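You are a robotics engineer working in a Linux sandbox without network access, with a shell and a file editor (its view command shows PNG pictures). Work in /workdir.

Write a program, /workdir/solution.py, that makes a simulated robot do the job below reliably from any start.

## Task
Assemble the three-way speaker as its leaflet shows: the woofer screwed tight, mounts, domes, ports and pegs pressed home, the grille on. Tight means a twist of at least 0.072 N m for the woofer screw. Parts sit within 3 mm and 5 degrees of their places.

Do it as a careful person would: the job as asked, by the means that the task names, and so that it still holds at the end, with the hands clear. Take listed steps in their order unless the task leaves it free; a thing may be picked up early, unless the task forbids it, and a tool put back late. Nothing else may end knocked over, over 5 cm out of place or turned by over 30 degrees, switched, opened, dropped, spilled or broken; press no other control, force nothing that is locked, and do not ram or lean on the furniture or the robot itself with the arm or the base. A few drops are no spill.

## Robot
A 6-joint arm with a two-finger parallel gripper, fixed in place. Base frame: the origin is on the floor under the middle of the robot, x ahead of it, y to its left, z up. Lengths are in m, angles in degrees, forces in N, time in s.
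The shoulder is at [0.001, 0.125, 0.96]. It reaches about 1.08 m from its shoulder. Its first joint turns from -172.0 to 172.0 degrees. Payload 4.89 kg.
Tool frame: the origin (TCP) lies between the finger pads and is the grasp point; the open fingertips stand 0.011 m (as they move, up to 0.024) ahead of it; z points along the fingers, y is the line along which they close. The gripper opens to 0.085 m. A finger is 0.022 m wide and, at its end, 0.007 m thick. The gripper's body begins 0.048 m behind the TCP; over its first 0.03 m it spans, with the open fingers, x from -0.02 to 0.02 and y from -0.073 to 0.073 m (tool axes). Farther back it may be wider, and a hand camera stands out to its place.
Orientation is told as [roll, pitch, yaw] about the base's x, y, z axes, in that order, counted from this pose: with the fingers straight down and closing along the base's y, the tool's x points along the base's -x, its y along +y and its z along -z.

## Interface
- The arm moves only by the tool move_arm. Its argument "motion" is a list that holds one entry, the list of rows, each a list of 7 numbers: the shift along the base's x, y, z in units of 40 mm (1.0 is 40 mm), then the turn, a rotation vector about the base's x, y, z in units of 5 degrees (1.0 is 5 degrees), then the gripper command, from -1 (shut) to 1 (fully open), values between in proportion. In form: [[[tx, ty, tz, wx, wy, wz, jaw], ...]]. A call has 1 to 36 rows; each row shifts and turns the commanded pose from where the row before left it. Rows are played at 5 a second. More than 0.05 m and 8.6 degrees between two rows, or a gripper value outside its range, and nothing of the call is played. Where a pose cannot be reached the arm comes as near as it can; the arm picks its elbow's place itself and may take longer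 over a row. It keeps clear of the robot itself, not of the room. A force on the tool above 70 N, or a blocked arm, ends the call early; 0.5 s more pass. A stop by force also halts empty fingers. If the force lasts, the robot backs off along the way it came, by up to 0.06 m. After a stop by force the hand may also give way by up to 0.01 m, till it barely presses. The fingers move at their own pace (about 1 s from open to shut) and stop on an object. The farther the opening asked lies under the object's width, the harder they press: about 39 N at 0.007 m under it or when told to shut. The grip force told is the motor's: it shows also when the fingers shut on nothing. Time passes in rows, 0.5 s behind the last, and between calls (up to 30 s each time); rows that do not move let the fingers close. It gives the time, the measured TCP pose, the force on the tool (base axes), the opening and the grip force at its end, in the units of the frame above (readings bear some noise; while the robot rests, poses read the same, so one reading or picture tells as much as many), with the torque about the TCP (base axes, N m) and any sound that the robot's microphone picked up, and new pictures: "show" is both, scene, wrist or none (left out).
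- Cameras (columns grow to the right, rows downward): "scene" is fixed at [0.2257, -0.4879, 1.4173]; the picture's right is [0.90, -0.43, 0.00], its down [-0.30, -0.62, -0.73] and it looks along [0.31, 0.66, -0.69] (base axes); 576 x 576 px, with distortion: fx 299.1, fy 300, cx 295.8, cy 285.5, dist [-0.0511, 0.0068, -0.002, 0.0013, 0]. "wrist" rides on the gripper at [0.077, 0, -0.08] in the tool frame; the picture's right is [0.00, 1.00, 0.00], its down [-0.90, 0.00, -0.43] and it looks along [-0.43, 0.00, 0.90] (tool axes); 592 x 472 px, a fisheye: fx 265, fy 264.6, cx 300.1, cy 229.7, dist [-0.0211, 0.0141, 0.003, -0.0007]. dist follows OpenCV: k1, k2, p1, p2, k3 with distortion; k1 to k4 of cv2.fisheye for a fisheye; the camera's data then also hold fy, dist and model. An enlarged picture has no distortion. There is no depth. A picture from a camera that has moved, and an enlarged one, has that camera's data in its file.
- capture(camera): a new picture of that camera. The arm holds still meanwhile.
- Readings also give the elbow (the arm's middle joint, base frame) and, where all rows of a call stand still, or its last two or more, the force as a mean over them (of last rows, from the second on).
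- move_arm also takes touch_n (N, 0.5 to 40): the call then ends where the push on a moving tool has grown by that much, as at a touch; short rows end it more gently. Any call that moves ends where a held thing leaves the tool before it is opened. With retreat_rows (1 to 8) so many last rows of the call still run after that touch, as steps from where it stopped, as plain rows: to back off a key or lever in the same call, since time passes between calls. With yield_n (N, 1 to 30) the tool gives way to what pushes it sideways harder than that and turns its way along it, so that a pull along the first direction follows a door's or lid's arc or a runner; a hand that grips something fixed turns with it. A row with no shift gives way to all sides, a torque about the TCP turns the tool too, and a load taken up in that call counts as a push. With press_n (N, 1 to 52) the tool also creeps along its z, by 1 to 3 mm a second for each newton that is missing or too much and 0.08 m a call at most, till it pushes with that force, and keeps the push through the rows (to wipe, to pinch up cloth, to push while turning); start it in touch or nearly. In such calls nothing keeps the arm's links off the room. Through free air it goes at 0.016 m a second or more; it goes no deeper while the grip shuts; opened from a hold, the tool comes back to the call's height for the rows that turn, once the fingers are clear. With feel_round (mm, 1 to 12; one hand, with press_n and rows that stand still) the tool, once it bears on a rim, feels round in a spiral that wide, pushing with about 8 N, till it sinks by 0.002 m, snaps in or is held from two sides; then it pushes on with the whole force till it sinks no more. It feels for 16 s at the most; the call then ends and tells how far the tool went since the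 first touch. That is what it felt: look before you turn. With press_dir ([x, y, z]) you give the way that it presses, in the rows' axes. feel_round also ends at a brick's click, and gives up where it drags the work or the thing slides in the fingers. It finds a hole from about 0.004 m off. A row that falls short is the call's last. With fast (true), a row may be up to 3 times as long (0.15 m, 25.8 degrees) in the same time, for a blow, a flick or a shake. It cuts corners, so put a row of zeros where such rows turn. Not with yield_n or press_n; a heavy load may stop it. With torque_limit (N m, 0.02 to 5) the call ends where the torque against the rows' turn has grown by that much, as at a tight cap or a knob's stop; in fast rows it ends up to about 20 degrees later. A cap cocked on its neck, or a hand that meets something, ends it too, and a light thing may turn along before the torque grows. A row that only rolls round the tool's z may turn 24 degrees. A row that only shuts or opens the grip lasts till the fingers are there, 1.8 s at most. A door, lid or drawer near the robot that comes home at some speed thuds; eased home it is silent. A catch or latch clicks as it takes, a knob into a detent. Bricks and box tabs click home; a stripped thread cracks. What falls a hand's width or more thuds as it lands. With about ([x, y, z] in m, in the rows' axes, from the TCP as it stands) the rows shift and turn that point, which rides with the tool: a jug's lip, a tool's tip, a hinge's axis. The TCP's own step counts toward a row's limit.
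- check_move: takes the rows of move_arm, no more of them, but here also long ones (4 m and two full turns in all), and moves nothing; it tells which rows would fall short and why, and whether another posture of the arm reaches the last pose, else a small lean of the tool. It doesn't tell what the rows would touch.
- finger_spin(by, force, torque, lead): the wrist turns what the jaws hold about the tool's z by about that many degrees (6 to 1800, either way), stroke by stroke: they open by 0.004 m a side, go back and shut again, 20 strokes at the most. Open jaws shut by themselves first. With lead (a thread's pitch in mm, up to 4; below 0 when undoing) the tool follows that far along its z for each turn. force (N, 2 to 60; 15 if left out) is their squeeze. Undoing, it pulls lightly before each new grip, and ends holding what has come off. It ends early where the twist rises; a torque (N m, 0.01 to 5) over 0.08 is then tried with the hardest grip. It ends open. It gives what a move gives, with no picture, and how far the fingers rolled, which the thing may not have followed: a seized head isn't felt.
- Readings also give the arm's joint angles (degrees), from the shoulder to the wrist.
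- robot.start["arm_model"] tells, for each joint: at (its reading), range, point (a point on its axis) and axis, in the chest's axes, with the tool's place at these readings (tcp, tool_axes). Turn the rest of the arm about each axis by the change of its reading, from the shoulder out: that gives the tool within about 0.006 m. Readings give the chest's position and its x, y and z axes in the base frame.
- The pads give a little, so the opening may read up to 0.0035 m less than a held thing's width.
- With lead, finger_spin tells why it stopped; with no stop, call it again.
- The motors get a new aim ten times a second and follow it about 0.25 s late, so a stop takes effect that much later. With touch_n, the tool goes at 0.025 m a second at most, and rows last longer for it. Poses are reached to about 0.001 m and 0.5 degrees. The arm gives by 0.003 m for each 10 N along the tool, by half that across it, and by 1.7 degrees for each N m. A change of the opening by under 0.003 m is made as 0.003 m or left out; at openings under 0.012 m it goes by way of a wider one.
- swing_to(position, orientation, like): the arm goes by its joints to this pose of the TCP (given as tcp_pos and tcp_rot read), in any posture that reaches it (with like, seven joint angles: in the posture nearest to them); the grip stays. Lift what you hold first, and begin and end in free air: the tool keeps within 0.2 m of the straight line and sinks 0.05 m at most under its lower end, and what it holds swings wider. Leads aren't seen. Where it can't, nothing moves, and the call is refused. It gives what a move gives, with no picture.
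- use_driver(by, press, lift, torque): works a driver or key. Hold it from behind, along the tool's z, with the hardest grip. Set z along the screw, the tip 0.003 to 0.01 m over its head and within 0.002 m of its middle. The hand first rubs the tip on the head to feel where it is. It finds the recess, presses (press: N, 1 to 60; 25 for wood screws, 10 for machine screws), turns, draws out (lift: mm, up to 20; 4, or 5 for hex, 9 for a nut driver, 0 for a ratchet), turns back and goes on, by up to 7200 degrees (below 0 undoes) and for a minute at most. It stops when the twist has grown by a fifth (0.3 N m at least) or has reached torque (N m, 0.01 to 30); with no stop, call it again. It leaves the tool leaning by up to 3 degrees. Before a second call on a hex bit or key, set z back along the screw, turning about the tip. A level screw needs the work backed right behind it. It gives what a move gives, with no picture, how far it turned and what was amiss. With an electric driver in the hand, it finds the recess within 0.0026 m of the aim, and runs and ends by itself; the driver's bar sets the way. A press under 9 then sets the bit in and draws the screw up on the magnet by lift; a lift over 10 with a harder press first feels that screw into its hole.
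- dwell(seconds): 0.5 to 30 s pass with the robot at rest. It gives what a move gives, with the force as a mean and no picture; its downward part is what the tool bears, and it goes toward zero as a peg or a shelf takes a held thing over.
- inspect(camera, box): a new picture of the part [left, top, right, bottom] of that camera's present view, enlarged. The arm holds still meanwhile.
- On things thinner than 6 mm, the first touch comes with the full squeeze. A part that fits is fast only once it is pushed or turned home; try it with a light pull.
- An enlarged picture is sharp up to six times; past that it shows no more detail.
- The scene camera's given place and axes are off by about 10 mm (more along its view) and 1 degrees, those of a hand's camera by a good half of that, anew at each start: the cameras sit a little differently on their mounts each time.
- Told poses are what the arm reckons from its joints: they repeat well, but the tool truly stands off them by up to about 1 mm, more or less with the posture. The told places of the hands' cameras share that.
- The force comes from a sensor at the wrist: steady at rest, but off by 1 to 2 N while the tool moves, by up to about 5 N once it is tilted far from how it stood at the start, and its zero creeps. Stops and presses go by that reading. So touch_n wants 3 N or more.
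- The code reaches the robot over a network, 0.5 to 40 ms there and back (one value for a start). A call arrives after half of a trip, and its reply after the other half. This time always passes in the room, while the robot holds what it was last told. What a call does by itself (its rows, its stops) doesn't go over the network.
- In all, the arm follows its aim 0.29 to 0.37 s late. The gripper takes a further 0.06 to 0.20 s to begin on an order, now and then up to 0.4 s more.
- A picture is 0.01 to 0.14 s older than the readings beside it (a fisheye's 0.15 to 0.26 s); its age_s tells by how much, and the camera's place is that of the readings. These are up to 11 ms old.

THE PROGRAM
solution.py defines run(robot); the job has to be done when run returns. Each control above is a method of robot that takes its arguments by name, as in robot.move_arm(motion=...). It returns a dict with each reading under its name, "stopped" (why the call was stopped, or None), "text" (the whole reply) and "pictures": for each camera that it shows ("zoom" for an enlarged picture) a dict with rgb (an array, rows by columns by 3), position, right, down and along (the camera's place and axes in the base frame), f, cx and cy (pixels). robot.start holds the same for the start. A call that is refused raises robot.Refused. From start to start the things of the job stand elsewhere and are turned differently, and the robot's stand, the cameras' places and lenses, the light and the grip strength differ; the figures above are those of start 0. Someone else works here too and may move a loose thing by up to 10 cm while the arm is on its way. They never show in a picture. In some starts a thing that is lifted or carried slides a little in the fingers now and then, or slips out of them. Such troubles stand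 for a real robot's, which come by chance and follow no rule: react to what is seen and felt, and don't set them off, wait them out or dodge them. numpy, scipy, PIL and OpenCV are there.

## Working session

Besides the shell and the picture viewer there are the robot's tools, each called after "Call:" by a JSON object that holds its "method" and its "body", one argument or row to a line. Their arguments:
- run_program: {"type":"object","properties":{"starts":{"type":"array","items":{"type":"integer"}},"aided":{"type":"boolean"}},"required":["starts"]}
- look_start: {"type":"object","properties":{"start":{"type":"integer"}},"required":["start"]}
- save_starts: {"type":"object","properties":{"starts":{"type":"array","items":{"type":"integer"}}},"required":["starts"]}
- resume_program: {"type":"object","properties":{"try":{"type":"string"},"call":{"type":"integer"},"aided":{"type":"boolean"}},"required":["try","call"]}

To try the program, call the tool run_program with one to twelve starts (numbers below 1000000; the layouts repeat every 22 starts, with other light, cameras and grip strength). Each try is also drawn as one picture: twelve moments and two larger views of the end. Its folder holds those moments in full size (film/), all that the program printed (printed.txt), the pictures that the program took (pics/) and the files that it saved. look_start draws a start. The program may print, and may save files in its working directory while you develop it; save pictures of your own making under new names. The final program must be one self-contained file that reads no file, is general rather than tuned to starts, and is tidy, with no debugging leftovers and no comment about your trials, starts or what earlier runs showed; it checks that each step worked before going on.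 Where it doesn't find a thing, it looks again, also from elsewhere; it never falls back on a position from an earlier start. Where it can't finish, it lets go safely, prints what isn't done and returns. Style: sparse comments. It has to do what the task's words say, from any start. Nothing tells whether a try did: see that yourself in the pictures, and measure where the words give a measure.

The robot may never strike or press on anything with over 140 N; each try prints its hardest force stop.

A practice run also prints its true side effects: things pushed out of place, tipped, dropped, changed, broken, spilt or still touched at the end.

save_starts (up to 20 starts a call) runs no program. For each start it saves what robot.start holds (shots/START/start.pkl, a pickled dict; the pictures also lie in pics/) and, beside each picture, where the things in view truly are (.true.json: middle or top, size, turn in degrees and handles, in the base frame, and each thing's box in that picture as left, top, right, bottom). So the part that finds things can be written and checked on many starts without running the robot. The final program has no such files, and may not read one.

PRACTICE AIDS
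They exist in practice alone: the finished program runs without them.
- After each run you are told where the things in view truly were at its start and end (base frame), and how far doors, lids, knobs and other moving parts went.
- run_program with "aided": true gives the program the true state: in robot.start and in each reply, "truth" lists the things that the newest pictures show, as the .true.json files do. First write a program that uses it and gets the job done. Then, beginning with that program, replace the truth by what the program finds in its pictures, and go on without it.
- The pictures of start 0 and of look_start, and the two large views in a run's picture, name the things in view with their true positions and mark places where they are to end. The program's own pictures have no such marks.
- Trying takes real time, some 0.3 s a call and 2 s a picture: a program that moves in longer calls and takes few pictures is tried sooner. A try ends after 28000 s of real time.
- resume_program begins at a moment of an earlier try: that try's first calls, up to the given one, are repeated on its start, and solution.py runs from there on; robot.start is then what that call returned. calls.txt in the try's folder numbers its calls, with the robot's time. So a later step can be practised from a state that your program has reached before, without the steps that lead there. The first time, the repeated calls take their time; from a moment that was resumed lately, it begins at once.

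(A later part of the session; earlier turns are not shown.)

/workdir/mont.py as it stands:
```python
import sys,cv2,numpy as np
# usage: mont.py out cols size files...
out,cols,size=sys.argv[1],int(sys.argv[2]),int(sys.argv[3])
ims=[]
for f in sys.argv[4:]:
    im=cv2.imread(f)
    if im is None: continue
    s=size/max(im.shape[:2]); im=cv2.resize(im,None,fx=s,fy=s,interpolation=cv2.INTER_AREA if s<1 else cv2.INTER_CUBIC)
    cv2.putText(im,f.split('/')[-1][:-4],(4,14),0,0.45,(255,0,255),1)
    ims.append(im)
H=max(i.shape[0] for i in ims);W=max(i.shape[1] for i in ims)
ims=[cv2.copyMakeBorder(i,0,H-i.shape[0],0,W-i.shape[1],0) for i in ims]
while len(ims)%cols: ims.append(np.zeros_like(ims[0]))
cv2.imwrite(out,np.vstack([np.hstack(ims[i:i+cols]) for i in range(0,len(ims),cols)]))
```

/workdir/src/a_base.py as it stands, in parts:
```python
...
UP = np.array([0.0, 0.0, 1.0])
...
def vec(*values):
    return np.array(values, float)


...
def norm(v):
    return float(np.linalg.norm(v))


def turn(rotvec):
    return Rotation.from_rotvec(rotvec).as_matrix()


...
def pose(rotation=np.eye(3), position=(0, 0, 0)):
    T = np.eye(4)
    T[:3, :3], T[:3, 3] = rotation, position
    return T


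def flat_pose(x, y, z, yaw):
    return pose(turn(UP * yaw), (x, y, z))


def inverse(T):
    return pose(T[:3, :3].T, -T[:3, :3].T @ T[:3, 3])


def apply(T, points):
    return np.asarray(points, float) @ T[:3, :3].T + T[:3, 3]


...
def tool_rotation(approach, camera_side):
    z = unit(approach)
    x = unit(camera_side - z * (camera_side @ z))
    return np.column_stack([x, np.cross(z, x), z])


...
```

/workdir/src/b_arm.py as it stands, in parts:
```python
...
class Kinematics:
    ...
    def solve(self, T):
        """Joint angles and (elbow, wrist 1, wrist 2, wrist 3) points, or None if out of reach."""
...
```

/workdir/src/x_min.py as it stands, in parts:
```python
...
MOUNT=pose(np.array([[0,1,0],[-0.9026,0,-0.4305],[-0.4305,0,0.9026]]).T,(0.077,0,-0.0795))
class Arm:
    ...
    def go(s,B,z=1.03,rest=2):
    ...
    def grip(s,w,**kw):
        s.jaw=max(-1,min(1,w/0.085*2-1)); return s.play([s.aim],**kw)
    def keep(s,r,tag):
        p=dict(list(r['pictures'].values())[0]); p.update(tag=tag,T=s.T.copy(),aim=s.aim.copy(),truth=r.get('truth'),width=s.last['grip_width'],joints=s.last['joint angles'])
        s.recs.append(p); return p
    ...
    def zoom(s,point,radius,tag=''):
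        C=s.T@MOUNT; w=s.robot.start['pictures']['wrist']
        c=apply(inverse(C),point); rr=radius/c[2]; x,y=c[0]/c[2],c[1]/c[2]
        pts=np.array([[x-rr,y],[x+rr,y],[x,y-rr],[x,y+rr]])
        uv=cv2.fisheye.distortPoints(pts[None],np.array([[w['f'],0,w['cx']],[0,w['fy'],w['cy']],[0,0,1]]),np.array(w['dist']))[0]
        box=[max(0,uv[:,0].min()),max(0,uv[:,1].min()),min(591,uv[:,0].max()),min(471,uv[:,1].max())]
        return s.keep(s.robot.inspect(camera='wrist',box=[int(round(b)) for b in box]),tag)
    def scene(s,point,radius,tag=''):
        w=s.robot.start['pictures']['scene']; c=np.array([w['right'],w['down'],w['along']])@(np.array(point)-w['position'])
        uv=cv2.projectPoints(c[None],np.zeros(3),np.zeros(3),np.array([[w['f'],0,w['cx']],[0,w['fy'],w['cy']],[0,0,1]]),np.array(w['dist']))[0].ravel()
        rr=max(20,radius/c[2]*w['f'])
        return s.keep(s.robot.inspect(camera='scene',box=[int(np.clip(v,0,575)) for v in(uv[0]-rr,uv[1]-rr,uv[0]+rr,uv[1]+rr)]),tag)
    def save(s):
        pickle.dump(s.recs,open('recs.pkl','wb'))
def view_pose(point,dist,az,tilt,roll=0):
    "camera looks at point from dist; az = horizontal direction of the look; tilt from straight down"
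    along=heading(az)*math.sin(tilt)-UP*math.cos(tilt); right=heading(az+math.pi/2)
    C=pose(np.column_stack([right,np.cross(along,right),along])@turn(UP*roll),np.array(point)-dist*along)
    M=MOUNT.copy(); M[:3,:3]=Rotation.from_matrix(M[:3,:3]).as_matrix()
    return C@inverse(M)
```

View /workdir/v/a.png

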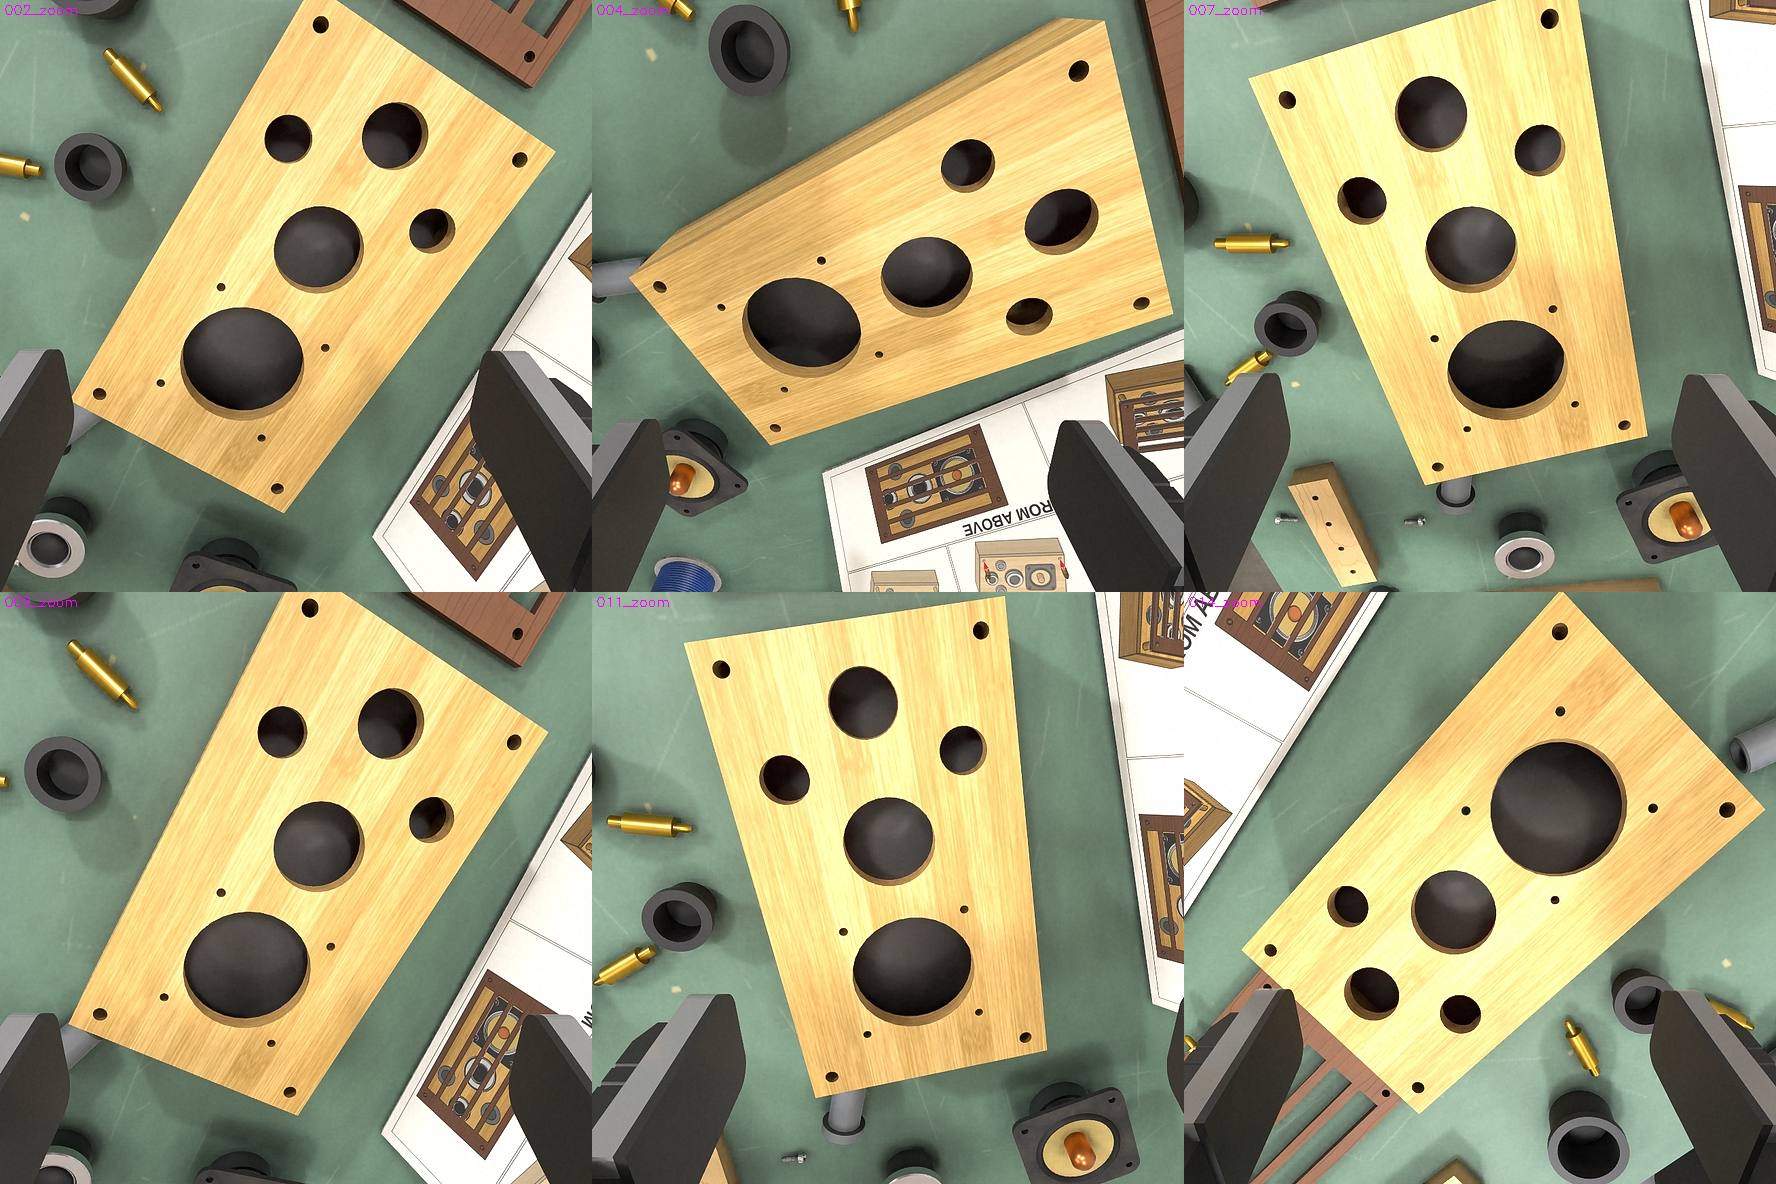

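```bash
cd /workdir && cat > t3.py <<'E'
import sys;sys.path.insert(0,'src')
from x_min import *
recs=pickle.load(open('runs/005_start1/recs.pkl','rb'))
D=[]
for p in recs:
    C=pose(np.column_stack([p['right'],p['down'],p['along']]),p['position'])
    D.append([*((C[:3,3]-(p['T']@MOUNT)[:3,3])*1000),*((C[:3,3]-(p['aim']@MOUNT)[:3,3])*1000)])
print(np.mean(D,0),np.std(D,0))
p=recs[4]
C=pose(np.column_stack([p['right'],p['down'],p['along']]),p['position'])
O=flat_pose(.752,.473,.796,math.radians(137))
xs,ys=np.meshgrid(np.arange(-.16,.16,.00025),np.arange(.1,-.1,-.00025))
c=apply(inverse(C)@O,np.stack([xs,ys,0*xs],-1))
im=cv2.remap(p['rgb'],(c[...,0]/c[...,2]*p['f']+p['cx']).astype('f4'),(c[...,1]/c[...,2]*p['f']+p['cy']).astype('f4'),cv2.INTER_CUBIC)
cv2.imwrite('v/a.png',im[...,::-1])
m=(im[...,0]>200).astype('u1')
n,l,st,ce=cv2.connectedComponentsWithStats(1-m)
for s,c in zip(st,ce):
    if s[4]>100: print(round(c[0]*.25-160,1),round(100-c[1]*.25,1),round(2*math.sqrt(s[4]/math.pi)*.25,1))
E
python3 t3.py
```

```text
[-0.6247 -0.2011 -0.12   -0.7326 -0.3035  0.3627] [0.162  0.1659 0.1407 0.3657 0.4121 0.418 ]
6.3 -1.6 217.9
-12.8 5.0 147.3
133.2 66.2 8.8
-124.8 65.6 9.0
73.9 48.7 27.1
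-97.1 36.0 5.7
-21.3 36.2 5.6
-59.1 -1.7 78.5
29.1 -1.5 53.4
106.8 -1.3 37.2
-97.0 -39.8 5.7
-21.2 -39.6 5.6
74.1 -51.6 27.1
133.6 -69.0 8.8
-124.5 -69.5 9.0
```

```bash
cd /workdir && cat > t4.py <<'E'
import sys;sys.path.insert(0,'src')
from x_min import *
recs=pickle.load(open('runs/005_start1/recs.pkl','rb'))
def cam(p):
    return pose(Rotation.from_matrix(np.column_stack([p['right'],p['down'],p['along']])).as_matrix(),p['position'])
def twist(x): return pose(turn(x[3:6]),x[:3])
# geometry (mm)
g0=dict(px=128,py=66,pr=4.4,wx=-62,wr=38.5,s=37,sr=2.7,mx=25,mr=26.3,tx=101,tr=18.3,bx=69,by=49,br=13.3,L=140,W=80)
def curves(g):
    H=[(sx*g['px'],sy*g['py'],g['pr']) for sx in(1,-1) for sy in(1,-1)]+[(g['wx']+sx*g['s'],sy*g['s'],g['sr']) for sx in(1,-1) for sy in(1,-1)]+[(g['wx'],0,g['wr']),(g['mx'],0,g['mr']),(g['tx'],0,g['tr']),(g['bx'],g['by'],g['br']),(g['bx'],-g['by'],g['br'])]
    P=[];N=[]
    for i,(x,y,r) in enumerate(H):
        a=np.linspace(0,2*np.pi,16 if i<8 else 48,endpoint=False); n=np.stack([np.cos(a),np.sin(a),0*a],1)
        P.append(vec(x,y,0)+r*n);N.append(-n)
    t=np.linspace(-.95,.95,30)
    for s in(1,-1):
        P.append(np.stack([t*g['L'],0*t+s*g['W'],0*t],1));N.append(np.tile([0,s,0.],(30,1)))
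        P.append(np.stack([0*t+s*g['L'],t*g['W'],0*t],1));N.append(np.tile([s,0,0.],(30,1)))
    return np.vstack(P)/1000,np.vstack(N)
keys=list(g0)
def proj(p,C,X,fs=0,dc=(0,0)):
    c=apply(inverse(C),X); return c[:,:2]/c[:,2:]*p['f']*(1+fs)+[p['cx']+dc[0],p['cy']+dc[1]]
def unpack(x):
    return twist(x[:6]),flat_pose(.752+x[6],.473+x[7],.796+x[8],math.radians(137)+x[9]),x[10],{k:g0[k]+v*1000 for k,v in zip(keys,x[11:11+len(keys)])}
def measure(p,C,O,g,reach,fs):
    P,N=curves(g); uv=proj(p,C,apply(O,P),fs); T=np.cross(UP,N)
    t=proj(p,C,apply(O,P+1e-4*T),fs)-uv; n=np.stack([t[:,1],-t[:,0]],1); n/=np.linalg.norm(n,axis=1)[:,None]
    n*=np.sign(((proj(p,C,apply(O,P+1e-4*N),fs)-uv)*n).sum(1))[:,None]
    s=np.arange(-reach-1,reach+1.01,.25); q=uv[:,None]+s[None,:,None]*n[:,None]
    im=cv2.GaussianBlur(p['rgb'][...,0].astype('f4'),(0,0),.6)
    pr=cv2.remap(im,q[...,0].astype('f4'),q[...,1].astype('f4'),cv2.INTER_CUBIC)
    gr=(pr[:,:-4]-pr[:,4:])*(pr[:,:-4]>170); k=gr[:,1:-1].argmax(1)+1; i=np.arange(len(k))
    a,b,c=gr[i,k-1],gr[i,k],gr[i,k+1]; off=s[k+2]+.25*.5*(a-c)/(a-2*b+c-1e-9)
    ok=(b>10)&(uv>reach+3).all(1)&(uv<588-reach).all(1)
    return ok,uv+np.clip(off,-reach,reach)[:,None]*n,n
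# coarse init by blobs
def init():
    obs=[]
    for p in recs:
        m=(cv2.GaussianBlur(p['rgb'][...,0],(0,0),1)<190).astype('u1'); n,l,st,ce=cv2.connectedComponentsWithStats(m)
        X=np.array([(sx*128,sy*66,0) for sx in(1,-1) for sy in(1,-1)]+[(-62+sx*37,sy*37,0) for sx in(1,-1) for sy in(1,-1)])/1000
        uv=proj(p,cam(p),apply(flat_pose(.752,.473,.796,math.radians(137)),X))
        ce=ce[(st[:,4]>20)&(st[:,4]<600)]
        d=np.linalg.norm(uv[:,None]-ce[None],axis=2); ok=d.min(1)<28
        obs.append((X[ok],ce[d.argmin(1)][ok]))
    def f(x):
        E,O,_,_=unpack(np.r_[x,np.zeros(30)])
        return np.concatenate([(proj(p,cam(p)@E,apply(O,X))-u).ravel() for p,(X,u) in zip(recs,obs)])
    r=least_squares(f,np.zeros(10),loss='soft_l1',x_scale=.001); print(r.x*1000,np.median(abs(r.fun))); return r.x
x=np.r_[init(),0,np.zeros(len(keys))]
for reach in(6,4,2.5,2):
    E,O,fs,g=unpack(x); M=[measure(p,cam(p)@E,O,g,reach,fs) for p in recs]
    def f(x):
        E,O,fs,g=unpack(x); X=apply(O,curves(g)[0])
        return np.concatenate([((proj(p,cam(p)@E,X[ok],fs)-u[ok])*n[ok]).sum(1) for p,(ok,u,n) in zip(recs,M)])
    r=least_squares(f,x,loss='soft_l1',f_scale=.4,x_scale=.001); x=r.x
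    print(reach,np.median(abs(r.fun)),x[:11]*1000,{k:round(float(v),2) for k,v in unpack(x)[3].items()})
E,O,fs,g=unpack(x); X=apply(O,curves(g)[0])
for p,(ok,u,n) in zip(recs,M):
    r=least_squares(lambda y:((proj(p,cam(p)@E,X[ok]+y[:3]+np.cross(UP*y[3],X[ok]-O[:3,3]),fs)-u[ok])*n[ok]).sum(1),np.zeros(4),loss='soft_l1',f_scale=.4,x_scale=.001)
    print(r.x*1000,round(np.median(abs(r.fun)),3),p['joints'])
pickle.dump(E,open('E1.pkl','wb'))
E
python3 t4.py
```

```text
[-2.8302  3.246   6.2847 -0.6326  2.1405 -4.5539 -0.4287  0.106  -0.1979  7.4932] 0.6734277998640152
6 0.1471711926433999 [-2.8253  3.2744  8.4502 -0.3888  2.1938 -3.0721 -0.7448  0.3501 -0.1295  5.8895  1.8031] {'px': 125.99, 'py': 65.99, 'pr': 4.11, 'wx': -61.98, 'wr': 38.23, 's': 37.0, 'sr': 2.53, 'mx': 24.05, 'mr': 26.06, 'tx': 100.02, 'tr': 18.11, 'bx': 68.02, 'by': 49.0, 'br': 13.13, 'L': 140.05, 'W': 80.07}
4 0.1394057798491001 [-2.8148  3.2693  8.4687 -0.4009  2.1601 -3.057  -0.7407  0.3547 -0.1287  5.8914  1.7134] {'px': 126.0, 'py': 66.0, 'pr': 4.18, 'wx': -61.99, 'wr': 38.25, 's': 37.0, 'sr': 2.56, 'mx': 24.03, 'mr': 26.08, 'tx': 100.02, 'tr': 18.11, 'bx': 68.02, 'by': 49.0, 'br': 13.14, 'L': 140.05, 'W': 80.07}
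2.5 0.13386323167632516 [-2.8239  3.2649  8.4701 -0.411   2.1885 -3.0761 -0.7388  0.3576 -0.1351  5.9193  1.7349] {'px': 126.0, 'py': 66.0, 'pr': 4.18, 'wx': -61.99, 'wr': 38.26, 's': 37.0, 'sr': 2.56, 'mx': 24.03, 'mr': 26.08, 'tx': 100.01, 'tr': 18.12, 'bx': 68.02, 'by': 49.0, 'br': 13.14, 'L': 140.05, 'W': 80.07}
2 0.13309216553488168 [-2.8248  3.2671  8.4673 -0.4076  2.1889 -3.0846 -0.7379  0.3584 -0.1324  5.931   1.7217] {'px': 126.0, 'py': 66.0, 'pr': 4.18, 'wx': -61.99, 'wr': 38.27, 's': 37.0, 'sr': 2.56, 'mx': 24.02, 'mr': 26.09, 'tx': 100.01, 'tr': 18.12, 'bx': 68.02, 'by': 49.0, 'br': 13.14, 'L': 140.05, 'W': 80.07}
[ 0.0569 -0.2094  0.0767  0.1473] 0.071 [23.9, 51.4, 0.0, 35.0, 77.1, 84.0, 34.6]
[-0.1274 -0.0653  0.2515 -0.2467] 0.075 [27.9, 37.6, 0.0, 65.1, 109.8, 97.3, 8.7]
[ 0.0142  0.1421 -0.0416 -0.0592] 0.073 [28.7, 50.2, 0.0, 41.5, 92.7, 89.3, 87.1]
[-0.1326 -0.1032  0.0214 -0.4246] 0.076 [22.0, 43.2, 0.0, 47.2, 88.3, 81.4, 35.1]
[ 0.0102 -0.1245 -0.0651 -0.054 ] 0.082 [25.8, 46.0, 0.0, 45.1, 96.9, 83.0, 77.1]
[-0.1313  0.0519 -0.0754 -0.3032] 0.074 [25.1, 40.6, 0.0, 65.0, 120.8, 90.8, -155.8]
[-0.0614  0.1517 -0.1623  0.5173] 0.072 [26.3, 44.9, 0.0, 44.9, 83.8, 94.7, -19.6]
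[ 0.1866  0.0764 -0.2038 -0.0147] 0.082 [28.5, 56.0, 0.0, 23.8, 76.1, 89.8, 82.2]
[ 0.109   0.0798 -0.1112  0.0039] 0.081 [18.2, 50.2, 0.0, 43.7, 93.5, 83.6, -103.3]
[-0.061   0.0612  0.121   0.0497] 0.072 [26.3, 52.2, 0.0, 40.4, 89.6, 93.7, -70.9]
[ 0.0834 -0.1714 -0.0099 -0.1161] 0.079 [34.1, 48.3, 0.0, 46.8, 99.9, 112.9, -103.8]
[-0.0321  0.0446 -0.0155  0.6302] 0.074 [23.2, 36.2, 0.0, 65.5, 106.6, 92.7, -42.1]
[-0.063  -0.0451  0.0117 -0.0866] 0.081 [36.9, 43.5, 0.0, 57.5, 108.6, 112.7, -109.0]
[-0.045  -0.0992 -0.041   0.2008] 0.072 [24.7, 47.3, 0.0, 46.8, 94.9, 87.1, 96.5]
[-0.1083 -0.0104 -0.0337 -0.1645] 0.069 [22.4, 52.9, 0.0, 29.8, 78.6, 77.5, 85.1]
[-0.061   0.0358  0.2674  0.0416] 0.083 [31.6, 40.0, 0.0, 61.5, 103.6, 93.4, 51.6]
[ 0.0422 -0.0168 -0.0374 -0.0709] 0.081 [28.2, 42.2, 0.0, 58.8, 107.0, 93.6, 80.8]
[ 0.0385  0.0043 -0.0983 -0.76  ] 0.077 [30.4, 51.2, 0.0, 37.4, 94.2, 106.1, -108.2]
[ 0.0831  0.173  -0.2044  0.2774] 0.072 [23.3, 46.9, 0.0, 48.2, 100.7, 93.9, -130.1]
[-0.0471 -0.0093  0.0974  0.365 ] 0.087 [23.5, 40.5, 0.0, 62.0, 103.1, 92.1, -21.8]
[-0.1451 -0.0421  0.2225 -0.0907] 0.075 [26.0, 40.6, 0.0, 63.3, 107.7, 94.9, 5.4]
[ 0.1027 -0.023   0.0213  0.0398] 0.068 [17.8, 38.9, 0.0, 70.9, 125.0, 71.9, 127.4]
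```

```bash
cd /workdir && cat > solution.py <<'E'
import sys
sys.path.insert(0,'/workdir/src')
from x_min import *
def run(robot):
    a=Arm(robot)
    L=[('mm',(.548,.387,.74),.045,[(.2,.8,.45),(.2,.8,1.15)]),
       ('tm',(.663,.355,.735),.035,[(.2,.8,.45),(.22,1.2,1.15)]),
       ('port',(.619,.242,.736),.04,[(.2,.8,.3),(.2,.8,1.0),(.2,2.0,.9)]),
       ('peg',(.651,.291,.727),.033,[(.2,-.4,.3),(.2,2.7,.3)]),
       ('screw',(.745,.143,.723),.02,[(.17,.8,.35),(.17,-.7,.6),(.17,2.3,.4)]),
       ('dt',(.875,.086,.734),.033,[(.2,.3,.45),(.22,.6,1.15)]),
       ('dm',(.946,.244,.739),.042,[(.22,.5,.6),(.25,.6,1.1)]),
       ('woofer',(1.019,.371,.753),.07,[(.27,.3,.65),(.28,.6,1.05),(.27,.6,.85)]),
       ('sblock',(.788,.166,.74),.08,[(.25,.8,.4)]),
       ('pblock',(.42,.53,.74),.11,[(.28,.8,.4)]),
       ('grille',(.511,.683,.73),.17,[(.33,.8,.3),(.33,.8,.7),(.33,2.3,.3)])]
    for name,c,rad,V in L:
        for d,az,t in V:
            T=view_pose(c,d,az,t)
            if not a.kin.solve(T): print('no reach',name,d,az,t); continue
            a.go(T,z=0.97); a.zoom(vec(*c),rad,name); print(name,T[:3,3])
    # gripper seen by the scene camera
    P=vec(.50,.52,1.06)
    for i,(app,side) in enumerate([((0,0,-1),(0,1,0)),((0,0,-1),(-1,0,0)),((.8,0.3,-.1),(0,0,1)),((.8,0.3,-.1),(-.3,.8,0))]):
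        T=pose(tool_rotation(vec(*app),vec(*side)),vec(.62,.58,.96) if i<2 else vec(.62,.58,1.02))
        if not a.kin.solve(T): print('no reach',i); continue
        a.go(T,z=1.02)
        for w in(.085,.014):
            a.grip(w); a.scene(T[:3,3]-T[:3,2]*.07,.13,f'g{i}')
    a.go(pose(tool_rotation(vec(0,0,-1),vec(-1,0,0)),vec(.42,.40,.85)),z=1.0)
    for w in(.085,.06,.04,.028,.014,.009,0):
        a.grip(w); a.keep(robot.inspect(camera='wrist',box=[170,190,430,450] if w>.03 else [230,210,370,350]),'fing'); print(a.last['grip_width'])
    a.save()
E
```

```text
(no output)
```

Call:
{"method": "run_program", "body": {
  "starts": [1]
}}

```text
start 1: the program ran to its end; ended at 178 s after 129 calls; force stops 0; side effects: none; picture: runs/006_start1/film.png
truly, at the start (base frame, m): three-way cabinet middle [0.752, 0.473, 0.758], turned 137.0 degrees; square woofer middle [1.019, 0.371, 0.753], turned 147.0 degrees; slatted grille middle [0.511, 0.683, 0.725], turned -41.0 degrees; midrange mount middle [0.548, 0.387, 0.74], turned 99.0 degrees; dome midrange middle [0.946, 0.244, 0.739], turned -128.0 degrees; tweeter mount middle [0.663, 0.355, 0.735], turned -49.0 degrees; dome tweeter middle [0.875, 0.086, 0.734], turned -113.0 degrees; bass port middle [0.619, 0.242, 0.736], turned 142.0 degrees; bass port middle [0.848, 0.285, 0.736], turned 117.0 degrees; grille peg middle [0.516, 0.679, 0.737], turned -155.0 degrees; grille peg middle [0.584, 0.704, 0.737], turned -146.0 degrees; grille peg middle [0.615, 0.392, 0.727], turned -149.0 degrees; grille peg middle [0.651, 0.291, 0.727], turned 68.0 degrees; screw block middle [0.788, 0.166, 0.73], turned -45.0 degrees
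truly, at the end (base frame, m): three-way cabinet middle [0.752, 0.473, 0.758], turned 137.0 degrees; square woofer middle [1.019, 0.371, 0.753], turned 147.0 degrees; slatted grille middle [0.511, 0.683, 0.725], turned -41.0 degrees; woofer screw middle [0.977, 0.188, 0.723], turned -41.0 degrees; midrange mount middle [0.548, 0.387, 0.74], turned 99.0 degrees; dome midrange middle [0.946, 0.244, 0.739], turned -128.0 degrees; tweeter mount middle [0.663, 0.355, 0.735], turned -49.0 degrees; dome tweeter middle [0.875, 0.086, 0.734], turned -113.0 degrees; bass port middle [0.619, 0.242, 0.736], turned 142.0 degrees; bass port middle [0.848, 0.285, 0.736], turned 117.0 degrees; grille peg middle [0.516, 0.679, 0.737], turned -155.0 degrees; grille peg middle [0.584, 0.704, 0.737], turned -146.0 degrees; grille peg middle [0.615, 0.392, 0.727], turned -149.0 degrees; grille peg middle [0.651, 0.291, 0.727], turned 68.0 degrees; peg block middle [0.424, 0.537, 0.73], turned -45.0 degrees
mm [0.5413 0.3801 0.841 ]
mm [0.4976 0.3351 0.811 ]
tm [0.6563 0.3481 0.836 ]
tm [0.6302 0.2705 0.8142]
port [0.6229 0.246  0.8373]
port [0.5765 0.1983 0.8171]
port [0.6409 0.1942 0.8227]
peg [0.6562 0.2888 0.8283]
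peg [0.6459 0.2934 0.8283]
screw [0.7525 0.1508 0.7962]
screw [0.7392 0.1479 0.7966]
screw [0.7402 0.1483 0.7967]
dt [0.8658 0.0832 0.835 ]
dt [0.8002 0.0348 0.8132]
dm [0.9145 0.2268 0.8539]
dm [0.8525 0.18   0.8363]
woofer [0.9504 0.3498 0.9058]
woofer [0.9081 0.2952 0.8707]
woofer [0.9358 0.3141 0.8885]
sblock [0.7713 0.1488 0.8874]
pblock [0.3951 0.5044 0.915 ]
grille [0.4881 0.6595 0.9555]
grille [0.4288 0.5983 0.9249]
grille [0.5329 0.6585 0.9555]
no reach 2
0.0851
0.0605
0.0403
0.0285
0.0144
0.0083
0.0
```

```bash
cd /workdir && P=runs/006_start1/pics; F=($(ls $P/*zoom.png)); echo ${#F[@]}; python3 mont.py v/a.png 4 440 ${F[@]:0:12};  python3 mont.py v/b.png 4 440 ${F[@]:12:12}; python3 mont.py v/c.png 4 440 ${F[@]:24:12}
```

```text
37
```

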